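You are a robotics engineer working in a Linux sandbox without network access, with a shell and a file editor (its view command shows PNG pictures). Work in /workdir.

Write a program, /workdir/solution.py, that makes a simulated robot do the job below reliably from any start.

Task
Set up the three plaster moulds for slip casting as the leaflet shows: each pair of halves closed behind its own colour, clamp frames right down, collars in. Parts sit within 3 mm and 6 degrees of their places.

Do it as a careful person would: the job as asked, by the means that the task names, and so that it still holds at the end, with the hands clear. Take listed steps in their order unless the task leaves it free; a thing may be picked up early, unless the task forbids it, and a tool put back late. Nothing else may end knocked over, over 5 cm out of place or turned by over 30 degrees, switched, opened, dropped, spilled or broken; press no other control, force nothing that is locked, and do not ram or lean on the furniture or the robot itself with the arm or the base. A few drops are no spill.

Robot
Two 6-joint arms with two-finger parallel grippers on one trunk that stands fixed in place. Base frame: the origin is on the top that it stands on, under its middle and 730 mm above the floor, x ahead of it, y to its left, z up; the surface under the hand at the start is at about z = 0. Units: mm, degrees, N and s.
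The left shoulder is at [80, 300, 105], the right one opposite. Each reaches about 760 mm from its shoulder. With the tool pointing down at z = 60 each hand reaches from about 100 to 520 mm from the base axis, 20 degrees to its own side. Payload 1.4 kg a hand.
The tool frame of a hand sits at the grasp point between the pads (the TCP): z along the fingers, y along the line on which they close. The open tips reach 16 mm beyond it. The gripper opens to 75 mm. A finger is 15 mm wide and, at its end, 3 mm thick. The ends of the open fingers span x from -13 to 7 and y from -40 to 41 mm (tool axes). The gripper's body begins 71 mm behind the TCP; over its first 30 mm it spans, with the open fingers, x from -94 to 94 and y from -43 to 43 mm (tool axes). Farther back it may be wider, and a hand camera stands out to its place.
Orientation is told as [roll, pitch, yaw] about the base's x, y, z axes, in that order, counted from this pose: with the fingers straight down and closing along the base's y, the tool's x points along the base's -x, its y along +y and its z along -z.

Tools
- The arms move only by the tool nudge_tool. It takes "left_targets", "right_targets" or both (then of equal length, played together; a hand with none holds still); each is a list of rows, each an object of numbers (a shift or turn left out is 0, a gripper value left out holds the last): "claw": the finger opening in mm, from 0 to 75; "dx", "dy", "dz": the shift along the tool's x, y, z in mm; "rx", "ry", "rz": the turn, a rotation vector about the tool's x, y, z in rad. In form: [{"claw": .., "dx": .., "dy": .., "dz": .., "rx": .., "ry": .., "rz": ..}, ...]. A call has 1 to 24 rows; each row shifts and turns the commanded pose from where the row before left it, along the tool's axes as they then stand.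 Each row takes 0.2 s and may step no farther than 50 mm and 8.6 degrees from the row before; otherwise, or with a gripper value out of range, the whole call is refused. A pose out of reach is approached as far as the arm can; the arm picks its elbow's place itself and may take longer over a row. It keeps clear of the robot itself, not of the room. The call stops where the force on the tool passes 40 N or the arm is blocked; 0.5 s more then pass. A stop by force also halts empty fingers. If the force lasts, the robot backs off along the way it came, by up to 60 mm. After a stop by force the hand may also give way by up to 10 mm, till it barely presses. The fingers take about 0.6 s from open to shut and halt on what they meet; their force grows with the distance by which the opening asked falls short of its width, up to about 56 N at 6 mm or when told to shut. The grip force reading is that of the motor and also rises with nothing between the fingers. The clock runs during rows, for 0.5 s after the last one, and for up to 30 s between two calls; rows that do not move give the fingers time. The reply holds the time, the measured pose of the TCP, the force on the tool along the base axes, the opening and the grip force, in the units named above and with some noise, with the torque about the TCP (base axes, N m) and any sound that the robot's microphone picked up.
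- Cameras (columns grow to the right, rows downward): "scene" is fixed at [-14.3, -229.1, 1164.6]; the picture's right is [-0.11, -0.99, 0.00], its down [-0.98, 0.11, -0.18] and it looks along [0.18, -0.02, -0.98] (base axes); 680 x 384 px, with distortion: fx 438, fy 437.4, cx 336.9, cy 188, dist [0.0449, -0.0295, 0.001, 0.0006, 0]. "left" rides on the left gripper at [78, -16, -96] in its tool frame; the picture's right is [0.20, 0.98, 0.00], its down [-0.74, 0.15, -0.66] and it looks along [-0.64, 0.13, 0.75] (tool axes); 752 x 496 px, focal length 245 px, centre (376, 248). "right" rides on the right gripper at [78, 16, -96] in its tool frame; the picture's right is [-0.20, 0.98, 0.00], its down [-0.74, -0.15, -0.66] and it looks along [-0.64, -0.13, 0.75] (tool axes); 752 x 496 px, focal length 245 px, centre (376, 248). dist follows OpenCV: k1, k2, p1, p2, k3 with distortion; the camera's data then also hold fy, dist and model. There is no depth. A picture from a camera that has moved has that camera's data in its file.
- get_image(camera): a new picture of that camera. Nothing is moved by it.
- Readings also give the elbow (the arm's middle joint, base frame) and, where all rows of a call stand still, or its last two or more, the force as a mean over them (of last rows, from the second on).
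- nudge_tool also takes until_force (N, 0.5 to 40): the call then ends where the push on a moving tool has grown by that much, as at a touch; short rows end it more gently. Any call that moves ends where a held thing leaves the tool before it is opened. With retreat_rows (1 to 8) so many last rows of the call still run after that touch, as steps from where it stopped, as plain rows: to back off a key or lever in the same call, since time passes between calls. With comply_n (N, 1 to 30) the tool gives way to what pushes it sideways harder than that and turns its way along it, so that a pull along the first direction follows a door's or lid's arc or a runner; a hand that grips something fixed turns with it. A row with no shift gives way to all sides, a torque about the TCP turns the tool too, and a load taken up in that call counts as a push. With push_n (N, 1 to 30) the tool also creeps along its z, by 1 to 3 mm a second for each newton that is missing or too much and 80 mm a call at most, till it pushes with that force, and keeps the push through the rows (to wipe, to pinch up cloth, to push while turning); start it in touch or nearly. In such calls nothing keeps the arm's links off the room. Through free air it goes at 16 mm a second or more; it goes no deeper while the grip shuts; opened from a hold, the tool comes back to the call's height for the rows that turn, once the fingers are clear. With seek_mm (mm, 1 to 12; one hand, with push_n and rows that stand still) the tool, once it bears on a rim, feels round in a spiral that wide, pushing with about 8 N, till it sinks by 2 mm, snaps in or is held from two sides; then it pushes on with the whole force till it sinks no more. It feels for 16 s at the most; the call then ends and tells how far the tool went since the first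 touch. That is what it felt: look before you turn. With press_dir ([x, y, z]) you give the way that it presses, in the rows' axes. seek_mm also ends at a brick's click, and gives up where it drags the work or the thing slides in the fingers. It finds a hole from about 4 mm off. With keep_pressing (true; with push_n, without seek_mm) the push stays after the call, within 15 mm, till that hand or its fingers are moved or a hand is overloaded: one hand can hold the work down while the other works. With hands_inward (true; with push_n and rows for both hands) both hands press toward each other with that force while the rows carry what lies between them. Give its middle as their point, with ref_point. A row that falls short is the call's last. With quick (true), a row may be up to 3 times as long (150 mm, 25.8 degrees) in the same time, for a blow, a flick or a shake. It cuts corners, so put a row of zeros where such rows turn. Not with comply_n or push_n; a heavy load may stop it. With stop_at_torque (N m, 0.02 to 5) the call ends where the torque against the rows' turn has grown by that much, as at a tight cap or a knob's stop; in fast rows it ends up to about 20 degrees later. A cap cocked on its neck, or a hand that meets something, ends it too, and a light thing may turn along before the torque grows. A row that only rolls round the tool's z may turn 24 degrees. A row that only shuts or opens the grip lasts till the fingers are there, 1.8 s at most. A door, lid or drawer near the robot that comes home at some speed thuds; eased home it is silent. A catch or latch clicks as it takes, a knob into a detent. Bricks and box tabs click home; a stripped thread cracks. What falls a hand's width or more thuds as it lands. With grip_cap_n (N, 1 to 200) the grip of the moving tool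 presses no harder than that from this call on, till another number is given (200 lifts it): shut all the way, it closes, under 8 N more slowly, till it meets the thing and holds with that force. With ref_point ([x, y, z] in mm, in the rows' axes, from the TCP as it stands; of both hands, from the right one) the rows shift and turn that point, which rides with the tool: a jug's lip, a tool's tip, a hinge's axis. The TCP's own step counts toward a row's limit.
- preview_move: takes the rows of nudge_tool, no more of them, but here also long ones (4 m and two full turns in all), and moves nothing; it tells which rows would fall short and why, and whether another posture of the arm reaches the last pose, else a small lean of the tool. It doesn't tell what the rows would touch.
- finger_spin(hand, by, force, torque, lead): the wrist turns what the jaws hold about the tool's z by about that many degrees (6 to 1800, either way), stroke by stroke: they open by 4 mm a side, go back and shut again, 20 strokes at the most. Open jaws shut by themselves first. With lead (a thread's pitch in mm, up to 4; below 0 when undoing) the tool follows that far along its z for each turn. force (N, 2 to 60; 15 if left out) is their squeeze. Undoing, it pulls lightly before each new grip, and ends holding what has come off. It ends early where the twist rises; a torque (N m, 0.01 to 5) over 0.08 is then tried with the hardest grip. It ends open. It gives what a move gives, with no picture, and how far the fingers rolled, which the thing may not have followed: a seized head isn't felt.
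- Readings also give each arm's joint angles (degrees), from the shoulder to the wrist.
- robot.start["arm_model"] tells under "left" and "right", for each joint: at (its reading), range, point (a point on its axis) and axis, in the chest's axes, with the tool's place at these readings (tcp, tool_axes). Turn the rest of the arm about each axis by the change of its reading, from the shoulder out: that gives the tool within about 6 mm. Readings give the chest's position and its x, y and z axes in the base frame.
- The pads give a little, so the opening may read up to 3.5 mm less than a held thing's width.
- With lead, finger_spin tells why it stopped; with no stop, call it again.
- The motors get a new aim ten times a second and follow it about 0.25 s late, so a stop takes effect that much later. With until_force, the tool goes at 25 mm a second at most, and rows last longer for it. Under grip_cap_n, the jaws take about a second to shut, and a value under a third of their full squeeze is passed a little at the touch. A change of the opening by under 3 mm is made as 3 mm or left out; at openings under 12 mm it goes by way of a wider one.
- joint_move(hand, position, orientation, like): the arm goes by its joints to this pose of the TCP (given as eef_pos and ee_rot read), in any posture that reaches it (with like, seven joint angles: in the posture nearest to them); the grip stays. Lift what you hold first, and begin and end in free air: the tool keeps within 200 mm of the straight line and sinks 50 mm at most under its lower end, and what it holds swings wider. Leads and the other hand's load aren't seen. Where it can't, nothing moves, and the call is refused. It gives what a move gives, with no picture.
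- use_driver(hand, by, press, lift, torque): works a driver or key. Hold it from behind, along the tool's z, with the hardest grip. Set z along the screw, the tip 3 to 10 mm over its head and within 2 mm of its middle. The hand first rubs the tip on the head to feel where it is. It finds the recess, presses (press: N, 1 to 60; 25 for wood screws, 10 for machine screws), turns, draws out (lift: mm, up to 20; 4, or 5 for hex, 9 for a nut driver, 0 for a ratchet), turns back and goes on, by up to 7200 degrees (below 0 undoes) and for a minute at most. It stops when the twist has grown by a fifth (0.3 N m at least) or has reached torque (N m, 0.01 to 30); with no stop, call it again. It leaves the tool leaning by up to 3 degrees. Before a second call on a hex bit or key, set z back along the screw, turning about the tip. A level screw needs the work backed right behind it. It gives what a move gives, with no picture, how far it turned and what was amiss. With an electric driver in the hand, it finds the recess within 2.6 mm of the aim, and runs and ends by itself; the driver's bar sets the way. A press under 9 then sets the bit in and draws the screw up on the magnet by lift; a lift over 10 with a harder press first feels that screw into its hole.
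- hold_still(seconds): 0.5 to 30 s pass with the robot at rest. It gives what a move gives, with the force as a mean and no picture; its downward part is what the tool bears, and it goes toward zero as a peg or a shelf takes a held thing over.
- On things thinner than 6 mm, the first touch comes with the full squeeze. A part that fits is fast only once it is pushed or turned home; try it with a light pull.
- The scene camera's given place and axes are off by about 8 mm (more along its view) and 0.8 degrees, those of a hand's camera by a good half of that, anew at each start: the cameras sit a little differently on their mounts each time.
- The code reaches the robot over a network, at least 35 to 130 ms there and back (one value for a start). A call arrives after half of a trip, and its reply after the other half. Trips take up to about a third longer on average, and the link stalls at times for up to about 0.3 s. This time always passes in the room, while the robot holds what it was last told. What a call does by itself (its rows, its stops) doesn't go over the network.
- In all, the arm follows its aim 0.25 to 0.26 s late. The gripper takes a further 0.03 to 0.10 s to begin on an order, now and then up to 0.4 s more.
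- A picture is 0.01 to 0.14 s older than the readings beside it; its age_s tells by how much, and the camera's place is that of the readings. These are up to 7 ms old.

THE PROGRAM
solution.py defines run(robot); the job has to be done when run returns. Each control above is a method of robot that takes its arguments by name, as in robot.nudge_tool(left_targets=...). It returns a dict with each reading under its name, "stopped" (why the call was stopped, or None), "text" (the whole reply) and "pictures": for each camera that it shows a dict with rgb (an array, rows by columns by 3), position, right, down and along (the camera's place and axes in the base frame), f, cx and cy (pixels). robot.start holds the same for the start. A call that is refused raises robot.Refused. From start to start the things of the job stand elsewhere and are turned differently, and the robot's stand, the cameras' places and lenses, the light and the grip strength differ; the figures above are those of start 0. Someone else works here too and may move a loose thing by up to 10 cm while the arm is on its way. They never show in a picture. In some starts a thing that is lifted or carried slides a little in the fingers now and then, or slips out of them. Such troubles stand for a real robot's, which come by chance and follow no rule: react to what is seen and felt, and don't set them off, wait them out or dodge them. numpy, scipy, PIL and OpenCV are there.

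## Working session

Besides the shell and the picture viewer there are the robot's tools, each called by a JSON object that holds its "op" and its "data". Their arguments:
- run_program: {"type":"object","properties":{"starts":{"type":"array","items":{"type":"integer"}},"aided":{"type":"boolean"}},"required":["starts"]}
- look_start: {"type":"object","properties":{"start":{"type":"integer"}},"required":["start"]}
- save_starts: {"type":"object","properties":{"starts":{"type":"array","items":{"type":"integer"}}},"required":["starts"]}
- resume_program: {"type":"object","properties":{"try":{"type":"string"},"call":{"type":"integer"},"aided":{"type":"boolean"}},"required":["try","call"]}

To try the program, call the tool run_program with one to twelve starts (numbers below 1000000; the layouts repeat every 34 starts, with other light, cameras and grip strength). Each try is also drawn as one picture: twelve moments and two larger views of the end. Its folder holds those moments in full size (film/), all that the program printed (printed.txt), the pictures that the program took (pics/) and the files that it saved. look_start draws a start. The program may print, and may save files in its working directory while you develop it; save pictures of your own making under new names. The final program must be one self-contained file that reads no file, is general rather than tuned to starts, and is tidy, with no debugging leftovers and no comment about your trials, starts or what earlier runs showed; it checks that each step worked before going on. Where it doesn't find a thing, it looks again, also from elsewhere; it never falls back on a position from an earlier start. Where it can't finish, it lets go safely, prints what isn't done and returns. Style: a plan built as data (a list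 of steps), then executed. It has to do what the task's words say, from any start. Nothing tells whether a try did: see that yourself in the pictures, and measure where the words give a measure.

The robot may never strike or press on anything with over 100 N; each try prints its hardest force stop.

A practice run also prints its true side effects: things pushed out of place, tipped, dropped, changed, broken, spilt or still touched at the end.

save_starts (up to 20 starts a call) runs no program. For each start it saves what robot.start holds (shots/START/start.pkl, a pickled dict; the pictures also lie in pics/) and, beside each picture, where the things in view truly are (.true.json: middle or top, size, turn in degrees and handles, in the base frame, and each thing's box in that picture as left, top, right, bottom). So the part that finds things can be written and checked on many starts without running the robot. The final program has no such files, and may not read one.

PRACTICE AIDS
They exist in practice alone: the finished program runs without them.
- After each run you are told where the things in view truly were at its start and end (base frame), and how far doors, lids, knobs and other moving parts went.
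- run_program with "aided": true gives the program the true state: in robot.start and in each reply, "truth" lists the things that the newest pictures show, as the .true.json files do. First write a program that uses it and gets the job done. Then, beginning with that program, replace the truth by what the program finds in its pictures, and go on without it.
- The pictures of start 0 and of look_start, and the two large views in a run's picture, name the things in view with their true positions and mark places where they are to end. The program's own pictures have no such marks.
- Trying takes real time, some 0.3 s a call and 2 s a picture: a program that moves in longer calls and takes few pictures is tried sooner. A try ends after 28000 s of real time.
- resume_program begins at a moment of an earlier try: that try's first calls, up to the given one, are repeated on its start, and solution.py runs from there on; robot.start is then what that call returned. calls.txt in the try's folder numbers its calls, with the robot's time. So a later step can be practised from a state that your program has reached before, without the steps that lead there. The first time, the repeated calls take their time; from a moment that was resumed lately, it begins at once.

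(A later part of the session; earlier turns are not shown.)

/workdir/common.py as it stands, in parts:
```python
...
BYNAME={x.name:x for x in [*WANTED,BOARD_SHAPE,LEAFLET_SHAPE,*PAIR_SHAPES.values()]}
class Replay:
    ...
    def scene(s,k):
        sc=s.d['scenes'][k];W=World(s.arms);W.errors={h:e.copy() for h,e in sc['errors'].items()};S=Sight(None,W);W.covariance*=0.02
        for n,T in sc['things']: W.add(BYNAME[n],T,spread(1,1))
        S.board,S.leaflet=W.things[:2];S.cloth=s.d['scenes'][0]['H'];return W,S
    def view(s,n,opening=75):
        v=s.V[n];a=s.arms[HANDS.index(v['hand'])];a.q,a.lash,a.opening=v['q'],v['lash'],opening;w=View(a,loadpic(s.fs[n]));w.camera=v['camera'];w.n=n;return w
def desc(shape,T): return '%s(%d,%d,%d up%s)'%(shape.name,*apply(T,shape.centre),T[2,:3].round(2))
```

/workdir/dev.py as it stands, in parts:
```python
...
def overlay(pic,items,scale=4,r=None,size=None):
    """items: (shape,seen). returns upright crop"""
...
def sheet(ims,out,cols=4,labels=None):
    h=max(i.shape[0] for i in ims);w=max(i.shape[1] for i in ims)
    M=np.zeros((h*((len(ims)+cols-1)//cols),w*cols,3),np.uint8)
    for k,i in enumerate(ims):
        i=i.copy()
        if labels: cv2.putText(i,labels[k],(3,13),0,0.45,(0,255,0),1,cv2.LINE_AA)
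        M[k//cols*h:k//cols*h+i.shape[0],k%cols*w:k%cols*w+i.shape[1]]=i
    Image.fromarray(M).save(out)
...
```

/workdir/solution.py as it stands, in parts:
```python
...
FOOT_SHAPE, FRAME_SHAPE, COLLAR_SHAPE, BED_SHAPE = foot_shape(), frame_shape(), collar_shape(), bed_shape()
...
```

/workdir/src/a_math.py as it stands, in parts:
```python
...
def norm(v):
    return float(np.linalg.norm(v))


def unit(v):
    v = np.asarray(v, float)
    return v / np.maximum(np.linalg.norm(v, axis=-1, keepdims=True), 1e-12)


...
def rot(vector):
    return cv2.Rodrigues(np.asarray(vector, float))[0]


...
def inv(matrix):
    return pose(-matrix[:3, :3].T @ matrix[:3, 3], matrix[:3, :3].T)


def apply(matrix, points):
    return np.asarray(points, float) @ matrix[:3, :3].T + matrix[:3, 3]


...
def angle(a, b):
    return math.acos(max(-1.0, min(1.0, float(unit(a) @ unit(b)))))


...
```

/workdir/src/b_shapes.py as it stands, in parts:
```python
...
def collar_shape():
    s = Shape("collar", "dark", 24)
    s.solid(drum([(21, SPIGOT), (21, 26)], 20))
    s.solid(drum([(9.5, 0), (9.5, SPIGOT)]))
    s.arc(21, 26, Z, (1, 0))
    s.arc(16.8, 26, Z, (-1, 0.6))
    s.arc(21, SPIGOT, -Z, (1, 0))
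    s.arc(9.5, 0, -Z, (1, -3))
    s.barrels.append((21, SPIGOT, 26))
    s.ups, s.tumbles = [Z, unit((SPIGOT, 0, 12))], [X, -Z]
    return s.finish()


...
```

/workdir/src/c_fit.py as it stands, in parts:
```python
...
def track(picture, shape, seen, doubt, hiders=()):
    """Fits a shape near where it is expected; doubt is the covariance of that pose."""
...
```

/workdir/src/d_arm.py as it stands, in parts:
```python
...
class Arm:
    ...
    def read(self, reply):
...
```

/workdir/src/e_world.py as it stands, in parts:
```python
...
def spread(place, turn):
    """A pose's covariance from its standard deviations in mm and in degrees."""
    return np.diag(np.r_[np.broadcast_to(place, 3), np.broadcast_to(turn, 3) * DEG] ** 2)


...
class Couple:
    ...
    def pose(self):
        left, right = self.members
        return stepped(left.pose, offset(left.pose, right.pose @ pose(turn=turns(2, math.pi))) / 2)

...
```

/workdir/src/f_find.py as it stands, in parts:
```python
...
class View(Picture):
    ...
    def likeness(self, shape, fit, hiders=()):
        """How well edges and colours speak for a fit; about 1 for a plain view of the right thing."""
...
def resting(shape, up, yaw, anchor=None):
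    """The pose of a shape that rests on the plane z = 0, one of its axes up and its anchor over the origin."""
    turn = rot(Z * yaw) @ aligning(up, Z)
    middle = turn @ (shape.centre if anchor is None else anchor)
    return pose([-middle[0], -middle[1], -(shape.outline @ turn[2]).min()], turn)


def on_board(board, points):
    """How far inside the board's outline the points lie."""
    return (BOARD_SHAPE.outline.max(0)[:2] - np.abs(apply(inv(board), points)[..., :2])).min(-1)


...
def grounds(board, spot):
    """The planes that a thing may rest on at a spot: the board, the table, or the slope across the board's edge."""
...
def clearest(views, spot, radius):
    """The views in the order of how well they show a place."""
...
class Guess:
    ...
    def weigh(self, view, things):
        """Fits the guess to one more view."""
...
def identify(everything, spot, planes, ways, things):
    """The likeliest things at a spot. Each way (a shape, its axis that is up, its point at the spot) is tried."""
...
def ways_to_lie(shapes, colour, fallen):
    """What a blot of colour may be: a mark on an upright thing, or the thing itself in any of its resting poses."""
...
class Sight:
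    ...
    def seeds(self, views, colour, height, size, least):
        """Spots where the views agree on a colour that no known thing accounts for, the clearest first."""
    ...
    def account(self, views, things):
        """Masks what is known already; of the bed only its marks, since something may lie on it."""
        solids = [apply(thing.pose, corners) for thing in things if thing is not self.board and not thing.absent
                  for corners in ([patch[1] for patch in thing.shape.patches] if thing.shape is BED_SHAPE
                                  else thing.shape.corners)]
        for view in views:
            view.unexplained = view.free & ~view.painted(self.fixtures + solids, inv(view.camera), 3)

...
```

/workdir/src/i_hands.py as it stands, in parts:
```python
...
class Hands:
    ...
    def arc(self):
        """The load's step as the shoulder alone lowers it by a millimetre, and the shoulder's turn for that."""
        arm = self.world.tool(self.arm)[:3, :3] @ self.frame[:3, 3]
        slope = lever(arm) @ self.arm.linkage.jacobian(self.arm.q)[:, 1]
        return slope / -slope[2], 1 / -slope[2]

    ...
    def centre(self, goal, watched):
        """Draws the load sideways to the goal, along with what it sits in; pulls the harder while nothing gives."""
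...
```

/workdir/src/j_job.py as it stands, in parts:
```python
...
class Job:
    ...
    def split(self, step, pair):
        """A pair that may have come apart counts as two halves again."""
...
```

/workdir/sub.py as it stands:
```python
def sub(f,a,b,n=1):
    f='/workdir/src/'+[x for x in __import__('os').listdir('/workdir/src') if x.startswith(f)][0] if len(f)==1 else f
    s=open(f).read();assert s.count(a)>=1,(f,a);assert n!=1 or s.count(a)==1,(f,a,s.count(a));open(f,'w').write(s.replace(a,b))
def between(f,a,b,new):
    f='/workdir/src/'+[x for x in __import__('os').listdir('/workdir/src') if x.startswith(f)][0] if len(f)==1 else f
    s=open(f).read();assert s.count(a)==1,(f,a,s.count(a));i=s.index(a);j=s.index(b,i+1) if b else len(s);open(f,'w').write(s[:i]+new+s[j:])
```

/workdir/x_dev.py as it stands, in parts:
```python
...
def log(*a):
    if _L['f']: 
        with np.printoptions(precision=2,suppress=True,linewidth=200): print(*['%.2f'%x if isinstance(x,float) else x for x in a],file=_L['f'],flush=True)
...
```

View /workdir/v/a.png

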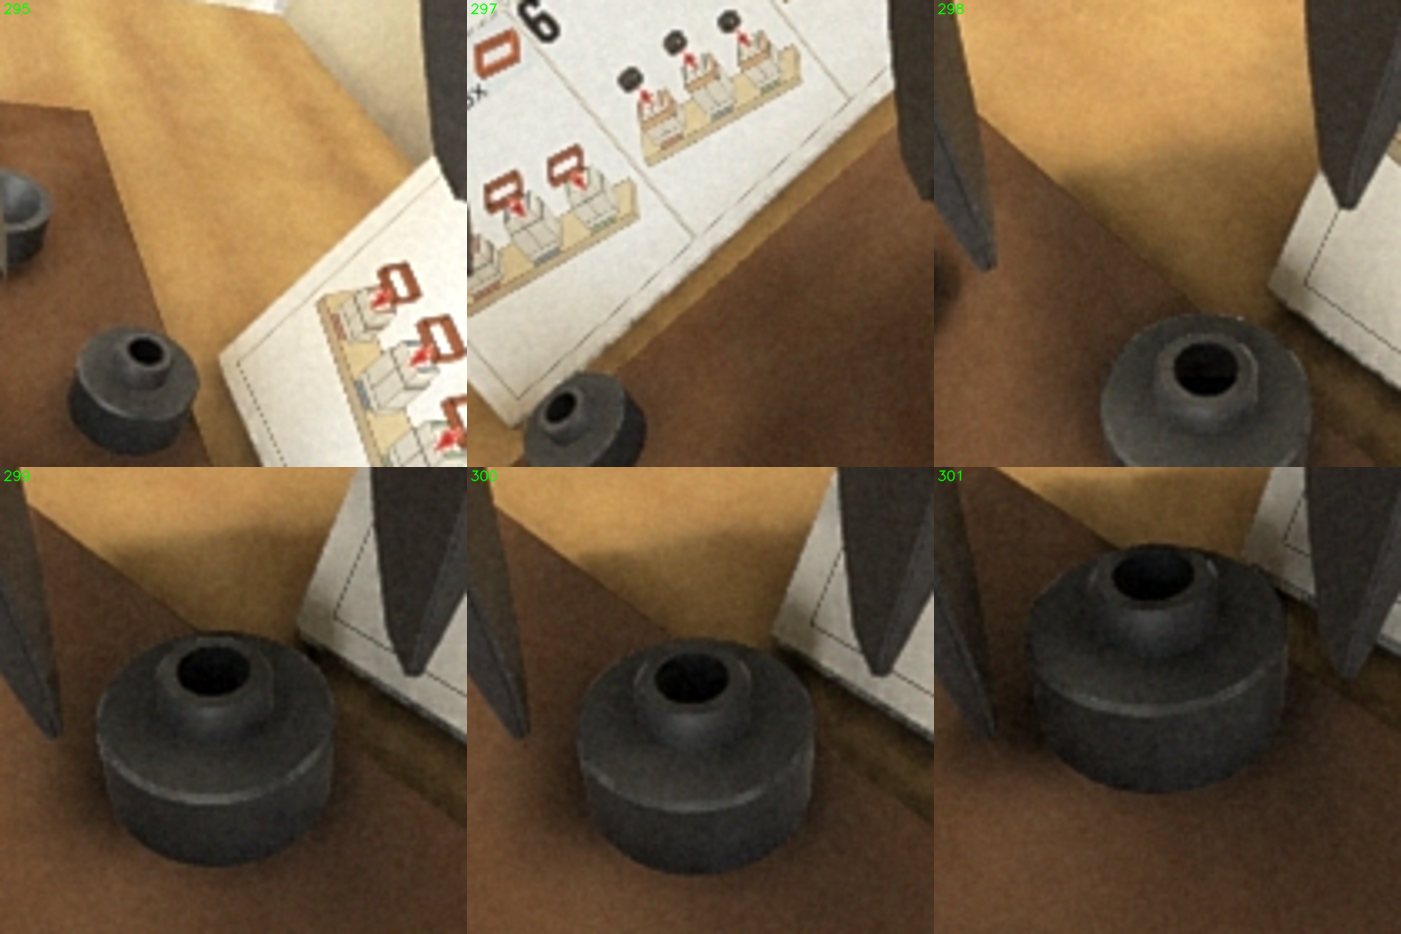

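```bash
cd /workdir && export OMP_NUM_THREADS=1 OPENBLAS_NUM_THREADS=1 && cat > t_flip.py <<'E'
exec(open('/workdir/common.py').read())
R=Replay('023_start238')
ks=[(k,s['n']) for k,s in enumerate(R.d['scenes'])];print(ks[-10:])
k=[k for k,n in ks if n==295][0]
W,S=R.scene(k)
print([desc(t.shape,t.pose) for t in W.things if t.shape is COLLAR_SHAPE])
views=[R.view(n) for n in (295,296,297)]
S.account(views,W.things)
for spot in S.seeds(views,'dark',22,11,0.25)[:2]:
    print(spot,on_board(S.board.pose,spot))
    gs=identify(views,spot,grounds(S.board.pose,spot),ways_to_lie([COLLAR_SHAPE],'dark',True),W.things)
    for g in gs: print(desc(g.shape,g.pose),round(g.score,2),np.round(g.scores,2))
    vs=views+[R.view(n,57) for n in (298,299,300,301)]
    items=[]
    for up in (Z,-Z):
        g=Guess(COLLAR_SHAPE,pose([436,-55,9 if up[2]<0 else 0])@resting(COLLAR_SHAPE,up,0),spread((7,7,5),3))
        for v in vs:
            g.weigh(v,W.things)
        g.scores=[]
        sup=[]
        for v in vs:
            g.weigh(v,W.things);f=track(v,g.shape,inv(v.camera)@g.pose,spread(2,1.5));sup.append(round(f.support,2))
            if v.n in (295,298,299,301): items.append(overlay(v,[(g.shape,f.seen)],size=350))
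        print(desc(g.shape,g.pose),round(g.score,2),np.round(g.scores,2),sup)
    sheet(items,'/workdir/v/a.png',4);break
E
python t_flip.py
```

```text
[(27, 233), (28, 244), (29, 258), (30, 276), (31, 291), (32, 295), (33, 298), (34, 298), (35, 313), (36, 329)]
['collar(394,27,22 up[0. 0. 1.])', 'collar(375,114,22 up[ 0. -0.  1.])']
[432. -56.  22.] 27.407880443662123
collar(436,-54,12 up[0.02 0.01 1.  ]) 0.76 [0.94 0.96]
collar(436,-54,12 up[0.02 0.01 1.  ]) 0.76 [0.94 0.96]
collar(435,-54,13 up[0.02 0.01 1.  ]) 0.76 [0.94 0.96]
collar(434,-55,13 up[0.01 0.   1.  ]) 0.79 [0.91 0.2  0.95 1.06 1.06 1.04 0.73] [0.74, 0.5, 0.78, 0.71, 0.72, 0.71, 0.6]
collar(434,-55,13 up[0.01 0.   1.  ]) 0.8 [0.94 0.19 0.95 1.06 1.06 1.04 0.73] [0.74, 0.49, 0.79, 0.71, 0.72, 0.71, 0.6]
```

View /workdir/v/a.png

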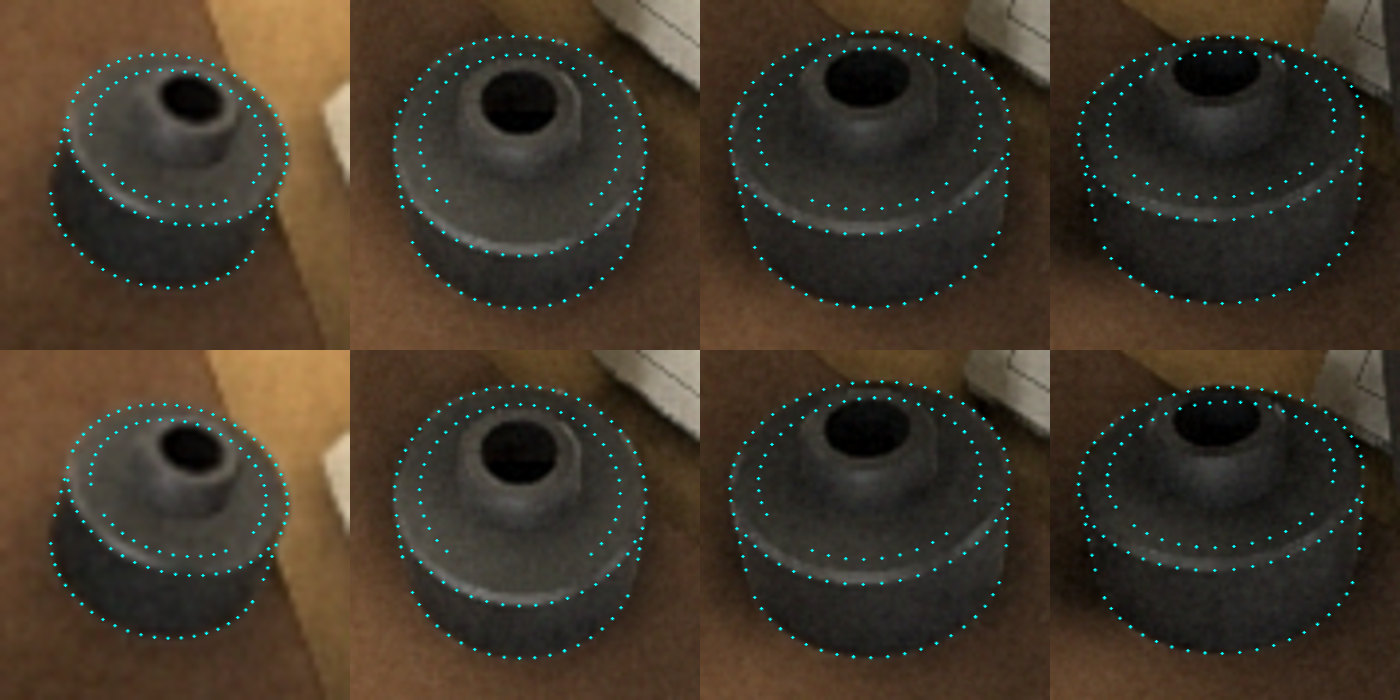

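```bash
cd /workdir && cat src/a_math.py && grep -n "aligning(" src/*.py
```

```text
"""Sets up three plaster moulds on the casting bed, in the leaflet's order.

The hand cameras find every part by fitting its known shape to the edges in their
pictures. The same fits tell where the hands truly are, so each grasp and each
placement is steered by sight and checked by sight afterwards.
Units are mm and radians; a pose is a 4 x 4 matrix.
"""
import contextlib
import functools
import itertools
import math
from dataclasses import dataclass, field, replace

import cv2
import numpy as np
from scipy.spatial import ConvexHull
from scipy.spatial.transform import Rotation

DEG = math.pi / 180
X, Y, Z = np.eye(3)
TOOL_DOWN = np.diag([-1.0, 1.0, -1.0])
HANDS = ("left", "right")


# ---------------------------------------------------------------- poses

def norm(v):
    return float(np.linalg.norm(v))


def unit(v):
    v = np.asarray(v, float)
    return v / np.maximum(np.linalg.norm(v, axis=-1, keepdims=True), 1e-12)


def skew(v):
    return np.array([[0, -v[2], v[1]], [v[2], 0, -v[0]], [-v[1], v[0], 0.0]])


def rot(vector):
    return cv2.Rodrigues(np.asarray(vector, float))[0]


def rotvec(matrix):
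    v = np.array([matrix[2, 1] - matrix[1, 2], matrix[0, 2] - matrix[2, 0], matrix[1, 0] - matrix[0, 1]]) / 2
    sine, cosine = math.sqrt(v @ v), (matrix[0, 0] + matrix[1, 1] + matrix[2, 2] - 1) / 2
    if cosine < -0.99:
        return Rotation.from_matrix(matrix[:3, :3]).as_rotvec()
    return v * (math.atan2(sine, cosine) / sine) if sine > 1e-12 else v


def pose(place=(0, 0, 0), turn=None):
    matrix = np.eye(4)
    matrix[:3, 3] = place
    if turn is not None:
        matrix[:3, :3] = turn
    return matrix


def inv(matrix):
    return pose(-matrix[:3, :3].T @ matrix[:3, 3], matrix[:3, :3].T)


def apply(matrix, points):
    return np.asarray(points, float) @ matrix[:3, :3].T + matrix[:3, 3]


def shifted(matrix, by):
    return pose(matrix[:3, 3] + by, matrix[:3, :3])


def stepped(matrix, step):
    """The pose shifted by step[:3] and turned about its own origin by step[3:], in the outer axes."""
    return pose(matrix[:3, 3] + step[:3], rot(step[3:]) @ matrix[:3, :3])


def offset(start, end):
    """The step that leads from one pose to another."""
    return np.r_[end[:3, 3] - start[:3, 3], rotvec(end[:3, :3] @ start[:3, :3].T)]


def lever(arm):
    """Maps a step about one point to the same step about the point that lies `arm` from it."""
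    matrix = np.eye(6)
    matrix[:3, 3:] = -skew(arm)
    return matrix


def angle(a, b):
    return math.acos(max(-1.0, min(1.0, float(unit(a) @ unit(b)))))


def aligning(a, b):
    """The least turn that takes direction a to direction b."""
    return rot(unit(np.cross(a, b)) * angle(a, b))
src/a_math.py:93:def aligning(a, b):
src/f_find.py:148:    turn = rot(Z * yaw) @ aligning(up, Z)
src/f_find.py:410:        level = pose(place[:3, 3], aligning(place[:3, :3] @ up, Z) @ place[:3, :3])
src/i_hands.py:274:                    bite[:3, :3] = aligning(bite[:3, 1], across) @ bite[:3, :3]
```

```bash
cd /workdir && export OMP_NUM_THREADS=1 OPENBLAS_NUM_THREADS=1 && python - <<'E'
exec(open('/workdir/sub.py').read())
sub('a','''    return rot(unit(np.cross(a, b)) * angle(a, b))''','''    axis = np.cross(a, b)
    return rot(unit(axis if norm(axis) > 1e-9 else np.cross(a, np.roll(a, 1))) * angle(a, b))''')
sub('b','''    s.arc(9.5, 0, -Z, (1, -3))
''','''    s.arc(9.5, 0, -Z, (1, -3))
    s.arc(6, 0, -Z, (-1, 0), weight=2.5)
''')
E
python t_flip.py
```

```text
[(27, 233), (28, 244), (29, 258), (30, 276), (31, 291), (32, 295), (33, 298), (34, 298), (35, 313), (36, 329)]
['collar(394,27,22 up[0. 0. 1.])', 'collar(375,114,22 up[ 0. -0.  1.])']
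[432. -56.  22.] 27.407880443662123
collar(435,-55,22 up[-0.01 -0.01 -1.  ]) 0.94 [1.21 1.13]
collar(435,-55,22 up[-0.01 -0.01 -1.  ]) 0.94 [1.21 1.13]
collar(436,-54,12 up[0.02 0.01 1.  ]) 0.76 [0.94 0.96]
collar(434,-55,13 up[0.01 0.   1.  ]) 0.79 [0.91 0.2  0.95 1.06 1.06 1.04 0.73] [0.74, 0.5, 0.78, 0.71, 0.72, 0.71, 0.6]
collar(434,-55,22 up[-0.01  0.   -1.  ]) 1.1 [1.22 0.26 1.13 1.58 1.53 1.5  1.08] [0.89, 0.98, 0.86, 0.86, 0.86, 0.85, 0.72]
```

View /workdir/v/a.png

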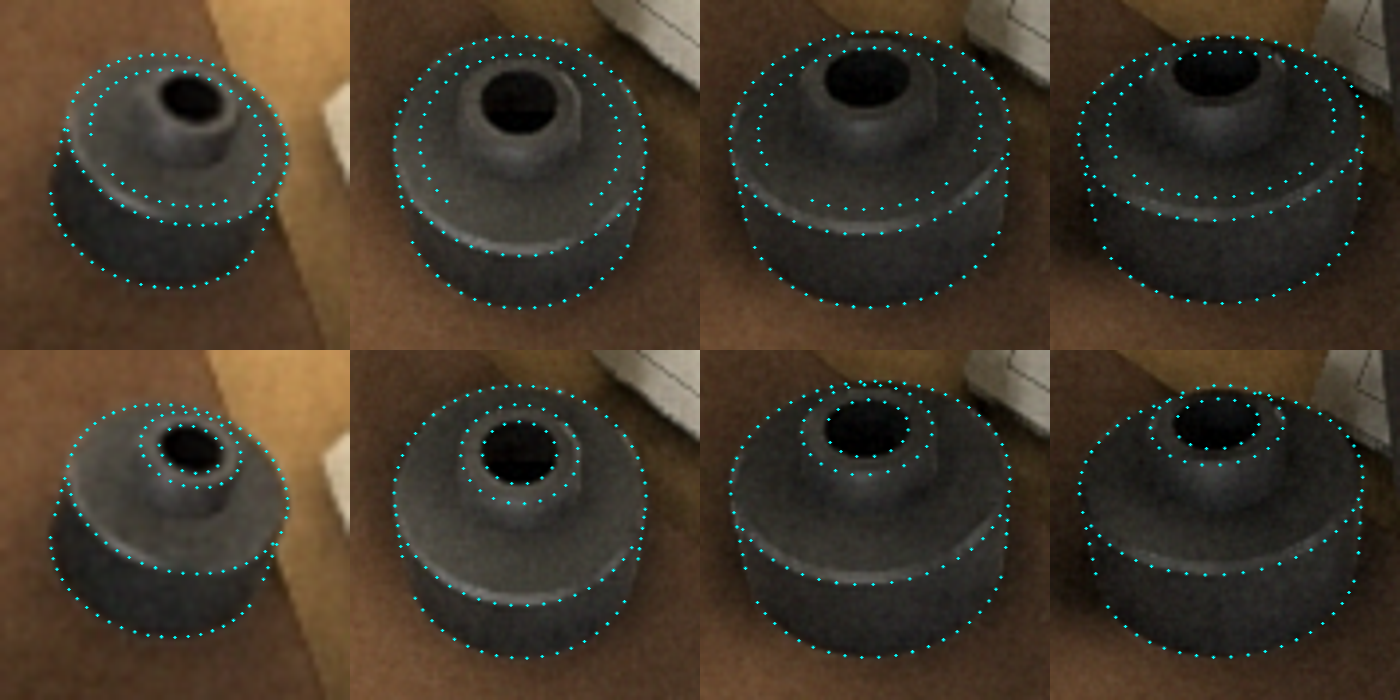

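```bash
cd /workdir && export OMP_NUM_THREADS=1 OPENBLAS_NUM_THREADS=1 && grep -c "slipped out" runs/0[12]*/log.txt | grep -v ":0" | tr '\n' ' '; grep -h "slipped out" runs/0[12]*/log.txt | sort | uniq -c; cat > t_flip2.py <<'E'
import sys
exec(open('/workdir/common.py').read())
for run in sys.argv[1:]:
    R=Replay(run);W,S=R.scene(0);views=[R.view(n) for n in range(22)]
    for t in list(W.things):
        if t.shape not in (FOOT_SHAPE,COLLAR_SHAPE): continue
        others=[o for o in W.things if o is not t];col=t.shape.colour
        vs=clearest(views,t.centre,35)[:3]
        spot=t.centre+[3,-2,0];spot[2]=23
        gs=identify(vs,spot,grounds(S.board.pose,spot),ways_to_lie([t.shape],col,True),others)
        res=[]
        for up in (Z,-Z):
            g=Guess(t.shape,pose([*t.centre[:2],apply(t.pose,t.shape.outline)[:,2].min()])@resting(t.shape,up,math.atan2(t.pose[1,0],t.pose[0,0])),spread((5,5,3.5),4))
            for v in vs: g.weigh(v,others)
            g.scores,g.doubt=[],spread((5,5,3.5),4)
            for v in vs: g.weigh(v,others)
            res.append(round(g.score,2))
        print(run,desc(t.shape,t.pose),'->',gs and gs[0].pose[2,:3].round(1),gs and round(gs[0].score,2),res,'BAD' if not gs or gs[0].pose[2,:3]@t.pose[2,:3]<0.8 else '',flush=True)
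E
(python t_flip2.py 023_start236 023_start237 023_start238 023_start239 023_start241 > o0.txt &  python t_flip2.py 023_start244 023_start246 023_start250 023_start252 023_start256 > o1.txt; wait); cat o0.txt o1.txt | cut -c10-
```

```text
runs/015_start102/log.txt:1 runs/017_start102/log.txt:2 runs/018_start36/log.txt:1 runs/018_start39/log.txt:1 runs/018_start47/log.txt:2 runs/020_start140/log.txt:1 runs/020_start141/log.txt:1 runs/020_start156/log.txt:2 runs/020_start162/log.txt:1 runs/021_start173/log.txt:1 runs/022_start221/log.txt:1 runs/023_start236/log.txt:1 runs/023_start238/log.txt:2 runs/023_start246/log.txt:1 runs/023_start250/log.txt:1 runs/023_start256/log.txt:1       1 == TROUBLE the blue half slipped out
      2 == TROUBLE the collar slipped out
     11 == TROUBLE the foot slipped out
      2 == TROUBLE the green half slipped out
      4 == TROUBLE the red half slipped out
236 collar(445,349,21 up[-0.  0.  1.]) -> [-0.  0.  1.] 0.9 [np.float64(0.9), np.float64(0.37)] 
236 foot(234,384,20 up[ 0. -0.  1.]) -> [-0.  0. -1.] 0.99 [np.float64(0.97), np.float64(0.99)] BAD
236 foot(214,-196,20 up[0. 0. 1.]) -> [0. 0. 1.] 1.03 [np.float64(1.03), np.float64(0.97)] 
236 foot(245,235,20 up[-0. -0.  1.]) -> [ 0. -0.  1.] 0.94 [np.float64(0.94), np.float64(0.89)] 
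236 collar(445,274,21 up[-0.  0.  1.]) -> [0. 0. 1.] 0.72 [np.float64(0.7), np.float64(0.42)] 
236 collar(444,200,21 up[-0.  0.  1.]) -> [-0.1  0.1  1. ] 0.62 [np.float64(0.61), np.float64(0.43)] 
237 foot(191,494,19 up[0. 0. 1.]) -> [ 0. -0.  1.] 1.04 [np.float64(1.04), np.float64(0.94)] 
237 collar(458,335,21 up[-0.  0.  1.]) -> [-0. -0.  1.] 0.83 [np.float64(0.82), np.float64(0.43)] 
237 foot(240,-330,16 up[0.11 0.08 0.99]) -> [0.1 0.1 1. ] 1.04 [np.float64(1.04), np.float64(1.01)] 
237 foot(209,340,20 up[ 0. -0.  1.]) -> [ 0. -0.  1.] 0.86 [np.float64(0.86), np.float64(0.81)] 
237 collar(468,444,21 up[-0.  0.  1.]) -> [-0.  0.  1.] 0.73 [np.float64(0.73), np.float64(0.53)] 
237 collar(440,186,21 up[-0.  0.  1.]) -> [-0.  0.  1.] 0.78 [np.float64(0.77), np.float64(0.56)] 
238 collar(386,-125,22 up[-0. -0.  1.]) -> [-0. -0.  1.] 1.1 [np.float64(1.1), np.float64(0.75)] 
238 collar(394,28,22 up[0. 0. 1.]) -> [-0.  0.  1.] 1.02 [np.float64(1.02), np.float64(0.71)] 
238 collar(375,115,21 up[-0. -0.  1.]) -> [-0.  0.  1.] 1.1 [np.float64(1.11), np.float64(0.73)] 
238 foot(176,161,18 up[-0.06 -0.22  0.97]) -> [-0.1 -0.2  1. ] 1.12 [np.float64(1.12), np.float64(0.96)] 
238 foot(104,-32,15 up[ 0.11 -0.1   0.99]) -> [-0.1 -0.1 -1. ] 0.98 [np.float64(0.95), np.float64(0.98)] BAD
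238 foot(176,-659,16 up[0.21 0.04 0.98]) -> [0.2 0.  1. ] 0.71 [np.float64(0.7), np.float64(0.43)] 
239 foot(251,232,20 up[0. 0. 1.]) -> [ 0. -0.  1.] 1.15 [np.float64(1.15), np.float64(1.1)] 
239 collar(460,323,21 up[-0.  0.  1.]) -> [-0.  0.  1.] 1.05 [np.float64(1.06), np.float64(0.59)] 
239 foot(340,-337,20 up[ 0. -0.  1.]) -> [0. 0. 1.] 1.01 [np.float64(1.01), np.float64(0.92)] 
239 foot(180,426,17 up[ 0.19 -0.02  0.98]) -> [ 0.2 -0.   1. ] 1.01 [np.float64(1.01), np.float64(0.93)] 
239 collar(448,418,21 up[-0.  0.  1.]) -> [-0.  0.  1.] 0.87 [np.float64(0.87), np.float64(0.57)] 
239 collar(459,248,21 up[-0.  0.  1.]) -> [-0.1  0.   1. ] 0.75 [np.float64(0.84), np.float64(0.45)] 
241 collar(433,357,22 up[ 0. -0.  1.]) -> [0. 0. 1.] 1.25 [np.float64(1.25), np.float64(0.84)] 
241 foot(185,400,20 up[ 0. -0.  1.]) -> [ 0. -0.  1.] 1.13 [np.float64(1.13), np.float64(1.04)] 
241 foot(206,-20,20 up[ 0. -0.  1.]) -> [0. 0. 1.] 1.09 [np.float64(1.09), np.float64(1.04)] 
241 collar(428,458,21 up[-0. -0.  1.]) -> [-0.  0.  1.] 0.95 [np.float64(0.94), np.float64(0.64)] 
241 collar(427,533,21 up[-0. -0.  1.]) -> [-0.1  0.   1. ] 0.65 [np.float64(0.66), np.float64(0.53)] 
241 foot(227,585,18 up[-0.03 -0.28  0.96]) -> [ 0.  -0.3 -1. ] 0.75 [np.float64(0.67), np.float64(0.75)] BAD
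244 collar(456,340,21 up[-0.  0.  1.]) -> [-0.  0.  1.] 1.23 [np.float64(1.23), np.float64(0.7)] 
244 foot(206,-219,20 up[ 0. -0.  1.]) -> [ 0. -0.  1.] 1.22 [np.float64(1.22), np.float64(1.14)] 
244 foot(244,407,20 up[-0.04 -0.26  0.97]) -> [-0.  -0.3  1. ] 1.0 [np.float64(1.0), np.float64(0.92)] 
244 collar(445,273,21 up[-0.  0.  1.]) -> [-0.  0.  1.] 0.97 [np.float64(0.97), np.float64(0.6)] 
244 collar(455,117,21 up[-0.  0.  1.]) -> [-0.  0.  1.] 0.88 [np.float64(0.9), np.float64(0.6)] 
244 foot(42,145,11 up[0. 0. 1.]) -> [-0.  0. -1.] 0.89 [np.float64(0.89), np.float64(0.89)] BAD
246 collar(433,326,21 up[0. 0. 1.]) -> [0. 0. 1.] 1.25 [np.float64(1.25), np.float64(0.72)] 
246 collar(419,399,21 up[-0.  0.  1.]) -> [-0. -0.  1.] 1.06 [np.float64(1.05), np.float64(0.61)] 
246 foot(217,-136,20 up[-0. -0.  1.]) -> [0. 0. 1.] 0.89 [np.float64(0.89), np.float64(0.85)] 
246 foot(134,434,16 up[ 0.09 -0.11  0.99]) -> [ 0.1 -0.1  1. ] 0.89 [np.float64(0.89), np.float64(0.85)] 
246 collar(430,153,21 up[-0.  0.  1.]) -> [0.1 0.2 1. ] 0.73 [np.float64(0.7), np.float64(0.51)] 
250 foot(214,-420,15 up[0.02 0.18 0.98]) -> [0.  0.2 1. ] 1.11 [np.float64(1.11), np.float64(1.03)] 
250 collar(456,274,21 up[-0.  0.  1.]) -> [-0.  0.  1.] 1.1 [np.float64(1.1), np.float64(0.68)] 
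250 foot(131,139,11 up[-0.  0.  1.]) -> [-0.  0.  1.] 1.06 [np.float64(1.06), np.float64(0.92)] 
250 collar(456,199,21 up[-0.  0.  1.]) -> [-0.  0.  1.] 0.94 [np.float64(0.94), np.float64(0.65)] 
250 foot(181,356,17 up[ 0.02 -0.23  0.97]) -> [ 0.  -0.2  1. ] 0.8 [np.float64(0.8), np.float64(0.73)] 
250 collar(475,389,21 up[-0.  0.  1.]) -> [-0.  0.  1.] 0.82 [np.float64(0.82), np.float64(0.55)] 
252 foot(177,-441,16 up[ 0.22 -0.01  0.98]) -> [ 0.2 -0.   1. ] 1.05 [np.float64(1.05), np.float64(0.99)] 
252 foot(167,118,16 up[0.17 0.01 0.98]) -> [0.2 0.  1. ] 0.98 [np.float64(0.98), np.float64(0.92)] 
252 collar(442,-80,21 up[ 0. -0.  1.]) -> [-0.  0.  1.] 0.77 [np.float64(0.77), np.float64(0.58)] 
252 collar(448,67,21 up[-0.  0.  1.]) -> [-0.  0.  1.] 1.04 [np.float64(1.04), np.float64(0.68)] 
252 foot(175,28,17 up[0.21 0.   0.98]) -> [-0.2 -0.  -1. ] 0.77 [np.float64(0.78), np.float64(0.74)] BAD
252 collar(456,149,21 up[-0.  0.  1.]) -> [-0.   0.1  1. ] 0.64 [np.float64(0.62), np.float64(0.3)] 
256 foot(238,-1,20 up[ 0. -0.  1.]) -> [ 0. -0.  1.] 0.96 [np.float64(0.96), np.float64(0.85)] 
256 collar(440,402,21 up[0. 0. 1.]) -> [-0.1 -0.   1. ] 0.84 [np.float64(0.84), np.float64(0.6)] 
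256 collar(427,595,21 up[-0. -0.  1.]) -> [-0. -0.  1.] 0.77 [np.float64(0.77), np.float64(0.62)] 
256 foot(209,562,20 up[ 0. -0.  1.]) -> [ 0. -0.  1.] 0.83 [np.float64(0.83), np.float64(0.81)] 
256 foot(143,338,14 up[ 0.04 -0.14  0.99]) -> [ 0.  -0.1  1. ] 0.76 [np.float64(0.76), np.float64(0.67)] 
256 collar(435,531,21 up[0. 0. 1.]) -> [-0.1  0.   1. ] 0.58 [np.float64(0.56), np.float64(0.46)] 
```

```bash
cd /workdir && export OMP_NUM_THREADS=1 OPENBLAS_NUM_THREADS=1 && cat > t_fs.py <<'E'
import re
exec(open('/workdir/common.py').read())
ims=[];labs=[]
for f in sorted(glob.glob('/workdir/runs/0[12]*/log.txt')):
    L=open(f).read().splitlines()
    for i,l in enumerate(L):
        if 'the foot slipped out' in l:
            j=next((j for j in range(i,len(L)) if L[j].startswith('== DO')),None)
            if j is None: continue
            ns=[int(x.split()[1]) for x in L[j:j+14] if x.startswith('look ')]
            run=f.split('/')[3]
            fs=[g for g in sorted(glob.glob(os.path.dirname(f)+'/pics/*t.png'),key=lambda f:int(os.path.basename(f).split('_')[0])) if not os.path.basename(f).startswith('000')]
            print(run,L[j],ns)
            if len(ns)<2 or len(fs)<=ns[1]: continue
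            im=Image.open(fs[ns[1]]).convert('RGB').crop((256,100,496,340)).resize((350,350),Image.BICUBIC)
            ims.append(np.ascontiguousarray(np.array(im)[::-1,::-1]));labs.append(run+' %d'%ns[1])
sheet(ims,'/workdir/v/a.png',4,labs)
E
python t_fs.py
```

```text
015_start102 == DO foot of the blue mould left True 1.50 [176. 165.  19.] 10 [80, 81, 82]
017_start102 == DO foot of the green mould right True 1.70 [105. -33.  16.] 10 [31, 32, 33]
017_start102 == DO foot of the green mould right True 1.60 [ 390. -636.   23.] 10 [43, 44, 45]
018_start39 == DO foot of the blue mould left True 4.00 [185. 305.  20.] 0 False [57, 58, 59]
018_start47 == DO foot of the green mould left True 8.50 [174. 354.  16.] 10 False [49, 50]
018_start47 == DO foot of the green mould left True 4.00 [219. 349.  21.] 0 False [57, 58]
020_start140 == DO foot of the green mould right False 9.40 [ 163. -264.   17.] 30 56 [62, 63, 64]
021_start173 == DO foot of the green mould left True 0.20 [227. 593.  18.] 10 56 [49, 50, 51]
023_start236 == DO foot of the blue mould right True 0.00 [ 214. -196.   20.] 0 56 [28, 29, 30]
023_start246 == DO foot of the blue mould right True 0.00 [221. -84.  20.] 0 56 [36, 37, 38]
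023_start250 == DO foot of the blue mould right True 0.60 [ 274. -447.   11.] 0 56 [43, 44, 45]
```

View /workdir/v/a.png

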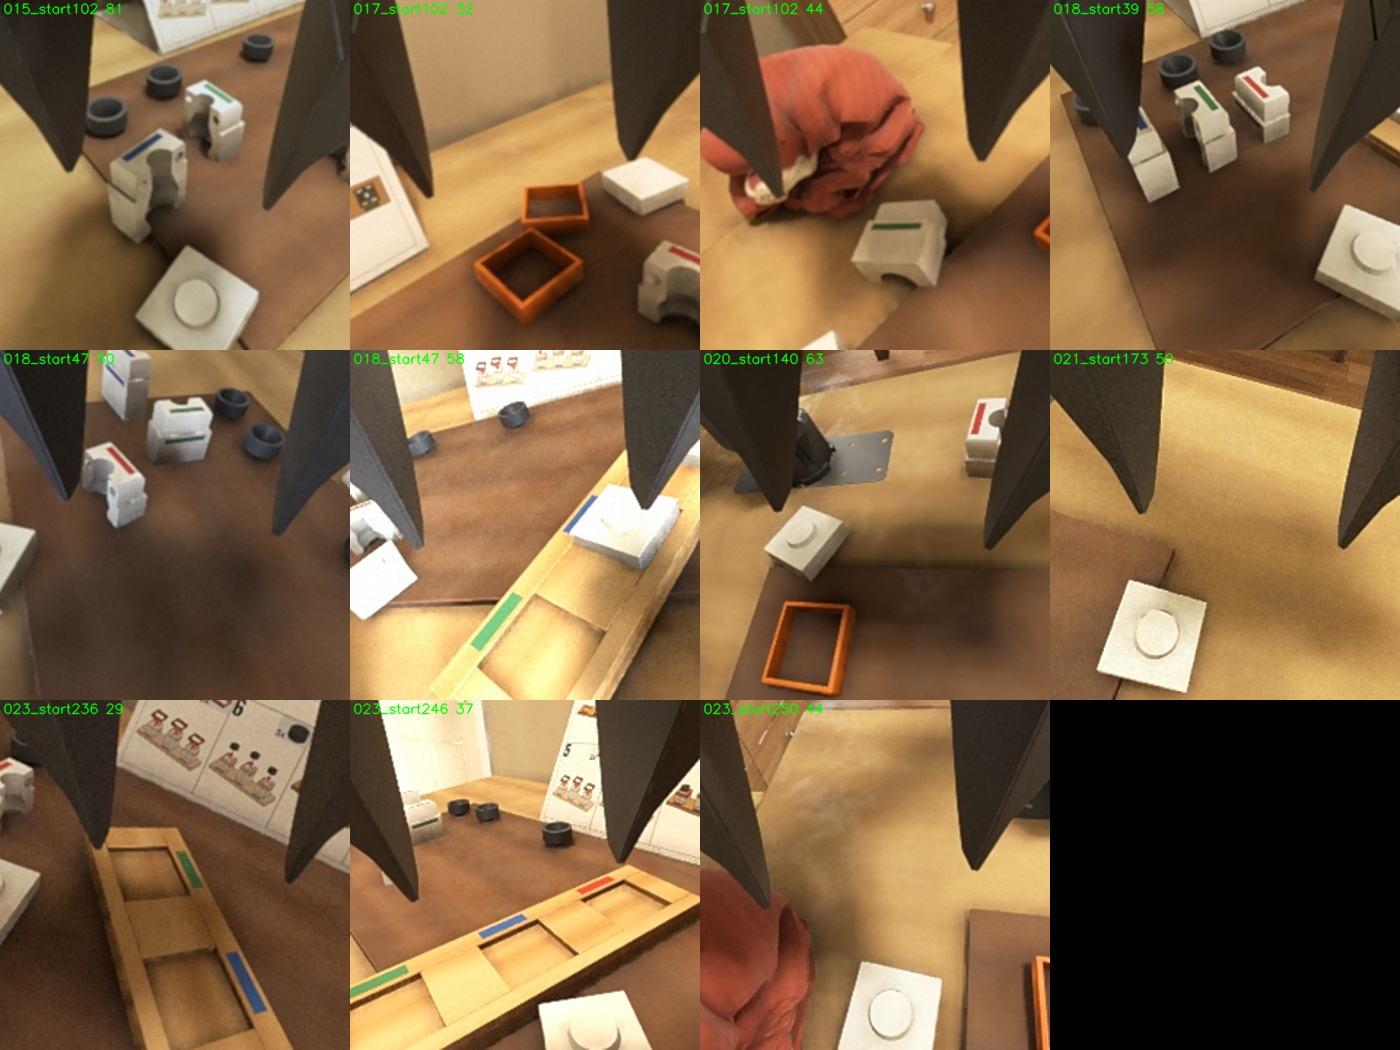

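```bash
cd /workdir && export OMP_NUM_THREADS=1 OPENBLAS_NUM_THREADS=1 && cat src/e_world.py | sed -n 1,60p && cat > t_flip3.py <<'E'
import sys
exec(open('/workdir/common.py').read())
def upend(shape,T):
    mid=shape.corners[0][:,2].mean();return T@pose(2*mid*Z,rot(math.pi*X))
for run in sorted(os.path.basename(r) for p in sys.argv[1:] for r in glob.glob(f'/workdir/runs/{p}*')):
    R=Replay(run);L=open(R.r+'/log.txt').read().splitlines();out={'foot':[],'collar':[]}
    for i,l in enumerate(L):
        if l.startswith('== DO foot') or l.startswith('== DO collar'):
            name=l.split()[2];shape=BYNAME[name];ns=[]
            for x in L[i+1:i+14]:
                if x.startswith('closed') or x.startswith('=='): break
                if x.startswith('look '): ns.append(int(x.split()[1]))
            ds=[]
            for n in ns[:2]:
                fs=[f for f in R.V[n]['fits'] if f[0]==name]
                if not fs: continue
                v=R.view(n,71 if name=='foot' else 57);T=fs[0][1]
                a,b=(v.likeness(shape,track(v,shape,S_,spread(1,1))) for S_ in (T,upend(shape,T)))
                ds.append(round(100*(a-b)))
            out[name].append(ds)
    print(run,out['foot'],out['collar'],flush=True)
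E
(python t_flip3.py 020 022 > o0.txt &  python t_flip3.py 021 023 > o1.txt; wait); cat o0.txt o1.txt; grep -n "==" runs/017_start102/log.txt | head -20
```

```text
# ---------------------------------------------------------------- where the hands and the things truly are

def spread(place, turn):
    """A pose's covariance from its standard deviations in mm and in degrees."""
    return np.diag(np.r_[np.broadcast_to(place, 3), np.broadcast_to(turn, 3) * DEG] ** 2)


def in_axes(frame):
    """Maps a step in the outer axes to the same step in the frame's axes."""
    return np.kron(np.eye(2), frame[:3, :3].T)


# An arm's errors: joint offsets, joint play, its stand, its hand, and a rest that changes with the posture.
ERROR_MEANS = np.array([np.array([0, 0.5, 0, 0, 0, 0]) * DEG, np.array([0.1, 0.05, 0, 0.1, 0.12, 0.15]) * DEG,
                        [0, 0, 0, 0, -0.8 * DEG, 0], [-1.5, 0, 0, 0, 0, 0], np.zeros(6)])
ERROR_SIGMAS = np.array([np.array([0.8, 0.8, 2.2, 3, 1.5, 1.5]) * DEG, np.array([5, 5, 3, 15, 10, 25]) * DEG / 100,
                         [10, 3, 6, 0.4 * DEG, 0.9 * DEG, 0.3 * DEG], [1.5, 1.5, 3, *[0.3 * DEG] * 3],
                         [1.2, 1.2, 1.2, *[0.4 * DEG] * 3]])


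@dataclass(eq=False)
class Thing:
    shape: Shape
    pose: np.ndarray
    slot: np.ndarray          # its rows in the world's covariance
    base: object = None       # the thing that it rides on
    absent: bool = False      # it is not at that pose any more
    lost: bool = False        # and it has to be looked for
    misses: int = 0           # how often in a row it did not show where it should

    @property
    def centre(self):
        return apply(self.pose, self.shape.centre)

    @property
    def members(self):
        return [self]

    def lose(self):
        self.absent = self.lost = True

    def rides_on(self, other):
        return self.base is not None and (self.base is other or self.base.rides_on(other))


@dataclass(eq=False)
class Couple:
    """Two halves that stand face to face, and are to be taken as a pair."""
    shape: Shape
    members: list

    @property
    def pose(self):
        left, right = self.members
        return stepped(left.pose, offset(left.pose, right.pose @ pose(turn=turns(2, math.pi))) / 2)

    centre = Thing.centre

020_start136 [[16, 19], [13, 4], [-7, -4]] []
020_start137 [[24, 22], [11, 16], [24, 25]] [[61, 70], [59, 61], [54, 61]]
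020_start140 [[10, 11], [16, 13], [15, 22], [20, 18], [18, 21]] [[70, 76], [63, 73], [62, 67]]
020_start141 [[25, 18], [23, 21], [19, 16]] [[64, 69], [60, 61], [62, 72], [74, 52]]
020_start149 [[24, 23], [19, 23], [19, 16]] [[73, 74], [72, 70], [66, 61]]
020_start150 [[15, 13], [16, 15], [4, 2]] [[52, 9], [39, 52], [70, 73], [51, 76]]
020_start154 [[22, 24], [23, 22], [18, 16], [25, 21]] []
020_start156 [[24, 22], [24, 24], [17, 19], [25, 23]] []
020_start158 [[16, 11], [13, 13], [10, 11], [18, 16]] [[50, 66], [41, 44], [61, 64]]
020_start162 [[22, 21], [23, 23], [11, 1]] []
020_start163 [[13, 14], [11, 17], [16, 7]] [[59, 67], [53, 61], [56, 64], [56, 69], [59, 67]]
020_start164 [[13, 17], [17, 14], [6, 7], [17, 15]] [[65, 61], [59, 58], [68, 70], [64, 62]]
022_start216 [[15, 13], [9, 14], [9, 8]] [[62, 52], [49, 61], [54, 67]]
022_start219 [[24, 24], [15, 15], [15, 19]] [[59, 67], [63, 62], [61, 57]]
022_start220 [[19, 16], [17, 17], [14, 17]] [[66, 58], [60, 36], [61, 76]]
022_start221 [[13, 14], [17, 16], [18, 19], [22, 21]] [[50, 58], [56, 49], [54, 63]]
022_start223 [[24, 24], [20, 15], [25, 25], [15, 13], [23, 22]] [[66, 76], [63, 65], [59, 70]]
022_start225 [[20, 9], [10, 13], [16, 21]] [[70, 61], [63, 65], [52, 67]]
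022_start227 [[24, 22], [21, 18], [19, 18]] [[64, 67], [51, 43], [51, 55]]
022_start228 [[18, 18], [19, 11], [4, 7]] [[47, 58], [58, 62], [54, 63]]
022_start229 [[7, 11], [15, 15], [22, 22]] [[52, 46], [52, 35], [56, 61]]
022_start233 [[22, 18], [19, 23], [13, 14]] [[61, 73], [51, 61], [38, 67]]
022_start234 [[13, 12], [18, 17], [3, 12]] [[55, 70], [38, 27], [45, 57]]
022_start235 [[22, 23], [11, 12], [11, 16]] [[64, 58], [55, 64], [62, 64]]
021_start170 [[17, 20], [14, 7], [-15, -5]] [[64, 54], [63, 61], [53, 52]]
021_start172 [[24, 24], [23, 21], [10, 15]] [[68, 63], [64, 67], [63, 54]]
021_start173 [[24, 23], [21, 19], [19, 18], [19, 17]] [[51, 53], [50, 71], [55, 62]]
021_start176 [[24, 22], [-3, -5], [11, 12], [24, 19], [0, 7], [15, 14], [21, 20], [14, 17], [20, 20]] [[52, 50], [69, 61], [53, 51]]
021_start177 [[6, 18], [14, 13], [19, 18]] [[56, 55], [55, 63], [57, 59]]
021_start178 [[17, 15], [21, 13], [18, 16]] [[74, 63], [72, 66], [61, 69]]
021_start179 [[15, 8], [15, 17], [21, 12]] [[47, 50], [60, 56], [59, 61]]
021_start180 [[15, 13], [12, 16], [22, 23]] []
021_start181 [[11, 20], [21, 23], [10, 10]] [[61, 55], [69, 62], [60, 68]]
021_start188 [[17, 20], [11, 12], [15, 16], [19, 17]] [[54, 76], [55, 53], [44, 65]]
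021_start190 [[-2, -2], [12, 5], [-6, -2], [-7, -7]] [[68, 66], [70, 67], [67, 76]]
021_start196 [[25, 23], [23, 23], [25, 24], [19, 19], [18, 18]] [[68, 66], [59, 66], [58, 64]]
023_start236 [[17, 16], [23, 16], [11, 10], [11, 5]] [[54, 48], [64, 59], [59, 38]]
023_start237 [[16, 11], [2, -3], [16, 17], [5, 23]] [[64, 68], [62, 60], [63, 53]]
023_start238 [[11, 5], [11, 15], [10, 10]] [[49, 59], [-48, -49], [44, 47], [41, 59]]
023_start239 [[24, 22], [18, 19], [23, 24]] [[62, 71], [60, 70], [60, 64]]
023_start241 [[24, 19], [12, 16], [19, 20]] [[50, 37], [57, 56], [43, 57]]
023_start244 [[25, 21], [17, 15], [4, 7], [13, 15], [-4, 3], [17, 16], [8, 5], [15, 10], [12, 13], [-5, -4], [16, 16], [4, 5], [12, 12], [5, 7]] []
023_start246 [[24, 21], [17, 20], [15, 12], [17, 17], [9], [17, 22]] [[63, 62], [62, 42], [45, 55]]
023_start248 [[24, 19], [15, 18], [18, 21]] []
023_start250 [[-22], [13, 10], [19, 18], [20, 18], [17, 12]] [[60, 54], [48, 74], [67, 67]]
023_start252 [[13, 15], [-9, 4], [6, 13]] [[53, 61], [65, 70], [65, 80]]
023_start256 [[16, 11], [23, 23], [17, 14], [16, 13]] [[64, 80], [34], [60, 66], [64, 70]]
023_start266 [[7, 10], [-28], [12, 9], [13, 13], [17, 11]] [[62, 47], [65, 60], [61, 70]]
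25:== SCENE missing []
26:== DO foot of the green mould right True 0.80 [ 177. -658.   18.] 10
57:== TROUBLE the foot slipped out
58:== LOST foot [ 339. -486.  168.]
69:== SCENE missing []
70:== DO foot of the green mould right True 1.70 [105. -33.  16.] 10
98:== TROUBLE the foot slipped out
99:== LOST frame [ 391. -583.   17.]
110:== SCENE missing ['foot', 'green half']
111:== LOST foot [ 99. -43. 135.]
122:== SCENE missing ['green half']
123:== LOST green half [ 316. -641.   39.]
134:== SCENE missing []
135:== DO foot of the green mould right True 1.60 [ 390. -636.   23.] 10
340:== TROUBLE the foot of the green mould does not go in
342:== PUT AWAY [ 200. -280.    9.]
345:== SLID [-1.9 0.2 3.8 0.0 -2.3 -0.2]
375:== DO foot of the green mould right True 0.30 [ 202. -291.   21.] 10
539:== SLID [1.0 0.1 -0.9 -0.1 2.7 -0.2]
603:== TROUBLE the foot of the green mould does not go in
```

```bash
cd /workdir && export OMP_NUM_THREADS=1 OPENBLAS_NUM_THREADS=1 && sed -n 57,70p runs/017_start102/log.txt | cut -c1-150 | grep -v drive; python vw.py 017_start102 27,28,29,30,31,32 full 3 raw; python - <<'E'
exec(open('/workdir/common.py').read())
R=Replay('017_start102')
for k,s in enumerate(R.d['scenes'][:7]): print(k,s['n'],[desc(BYNAME[n],T) for n,T in s['things'] if n=='foot'],s.keys())
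E
```

```text
== TROUBLE the foot slipped out
== LOST foot [ 339. -486.  168.]
travel right [array([ 334., -483.,  180.]), array([ 361., -516.,  163.]), array([ 361., -516.,  163.])]
look 29 board:85 red:62 green:3 frame:73 frame:14
travel right [array([ 362., -516.,  161.]), array([ 311., -445.,  160.]), array([ 311., -445.,  160.])]
look 30 board:75 blue:91 red:81 frame:83 frame:92 green:10 frame:18
look 29 board:92 red:63 green:3 frame:73 frame:12 foot:69
look 30 board:86 blue:92 red:82 frame:83 frame:92 green:10 frame:18
look 29 board:91 red:64 green:3 frame:73 frame:12 foot:69
look 30 board:86 blue:92 red:83 frame:83 frame:92 green:10 frame:18
== SCENE missing []
== DO foot of the green mould right True 1.70 [105. -33.  16.] 10Traceback (most recent call last):
  File "<stdin>", line 3, in <module>
KeyError: 'n'
```

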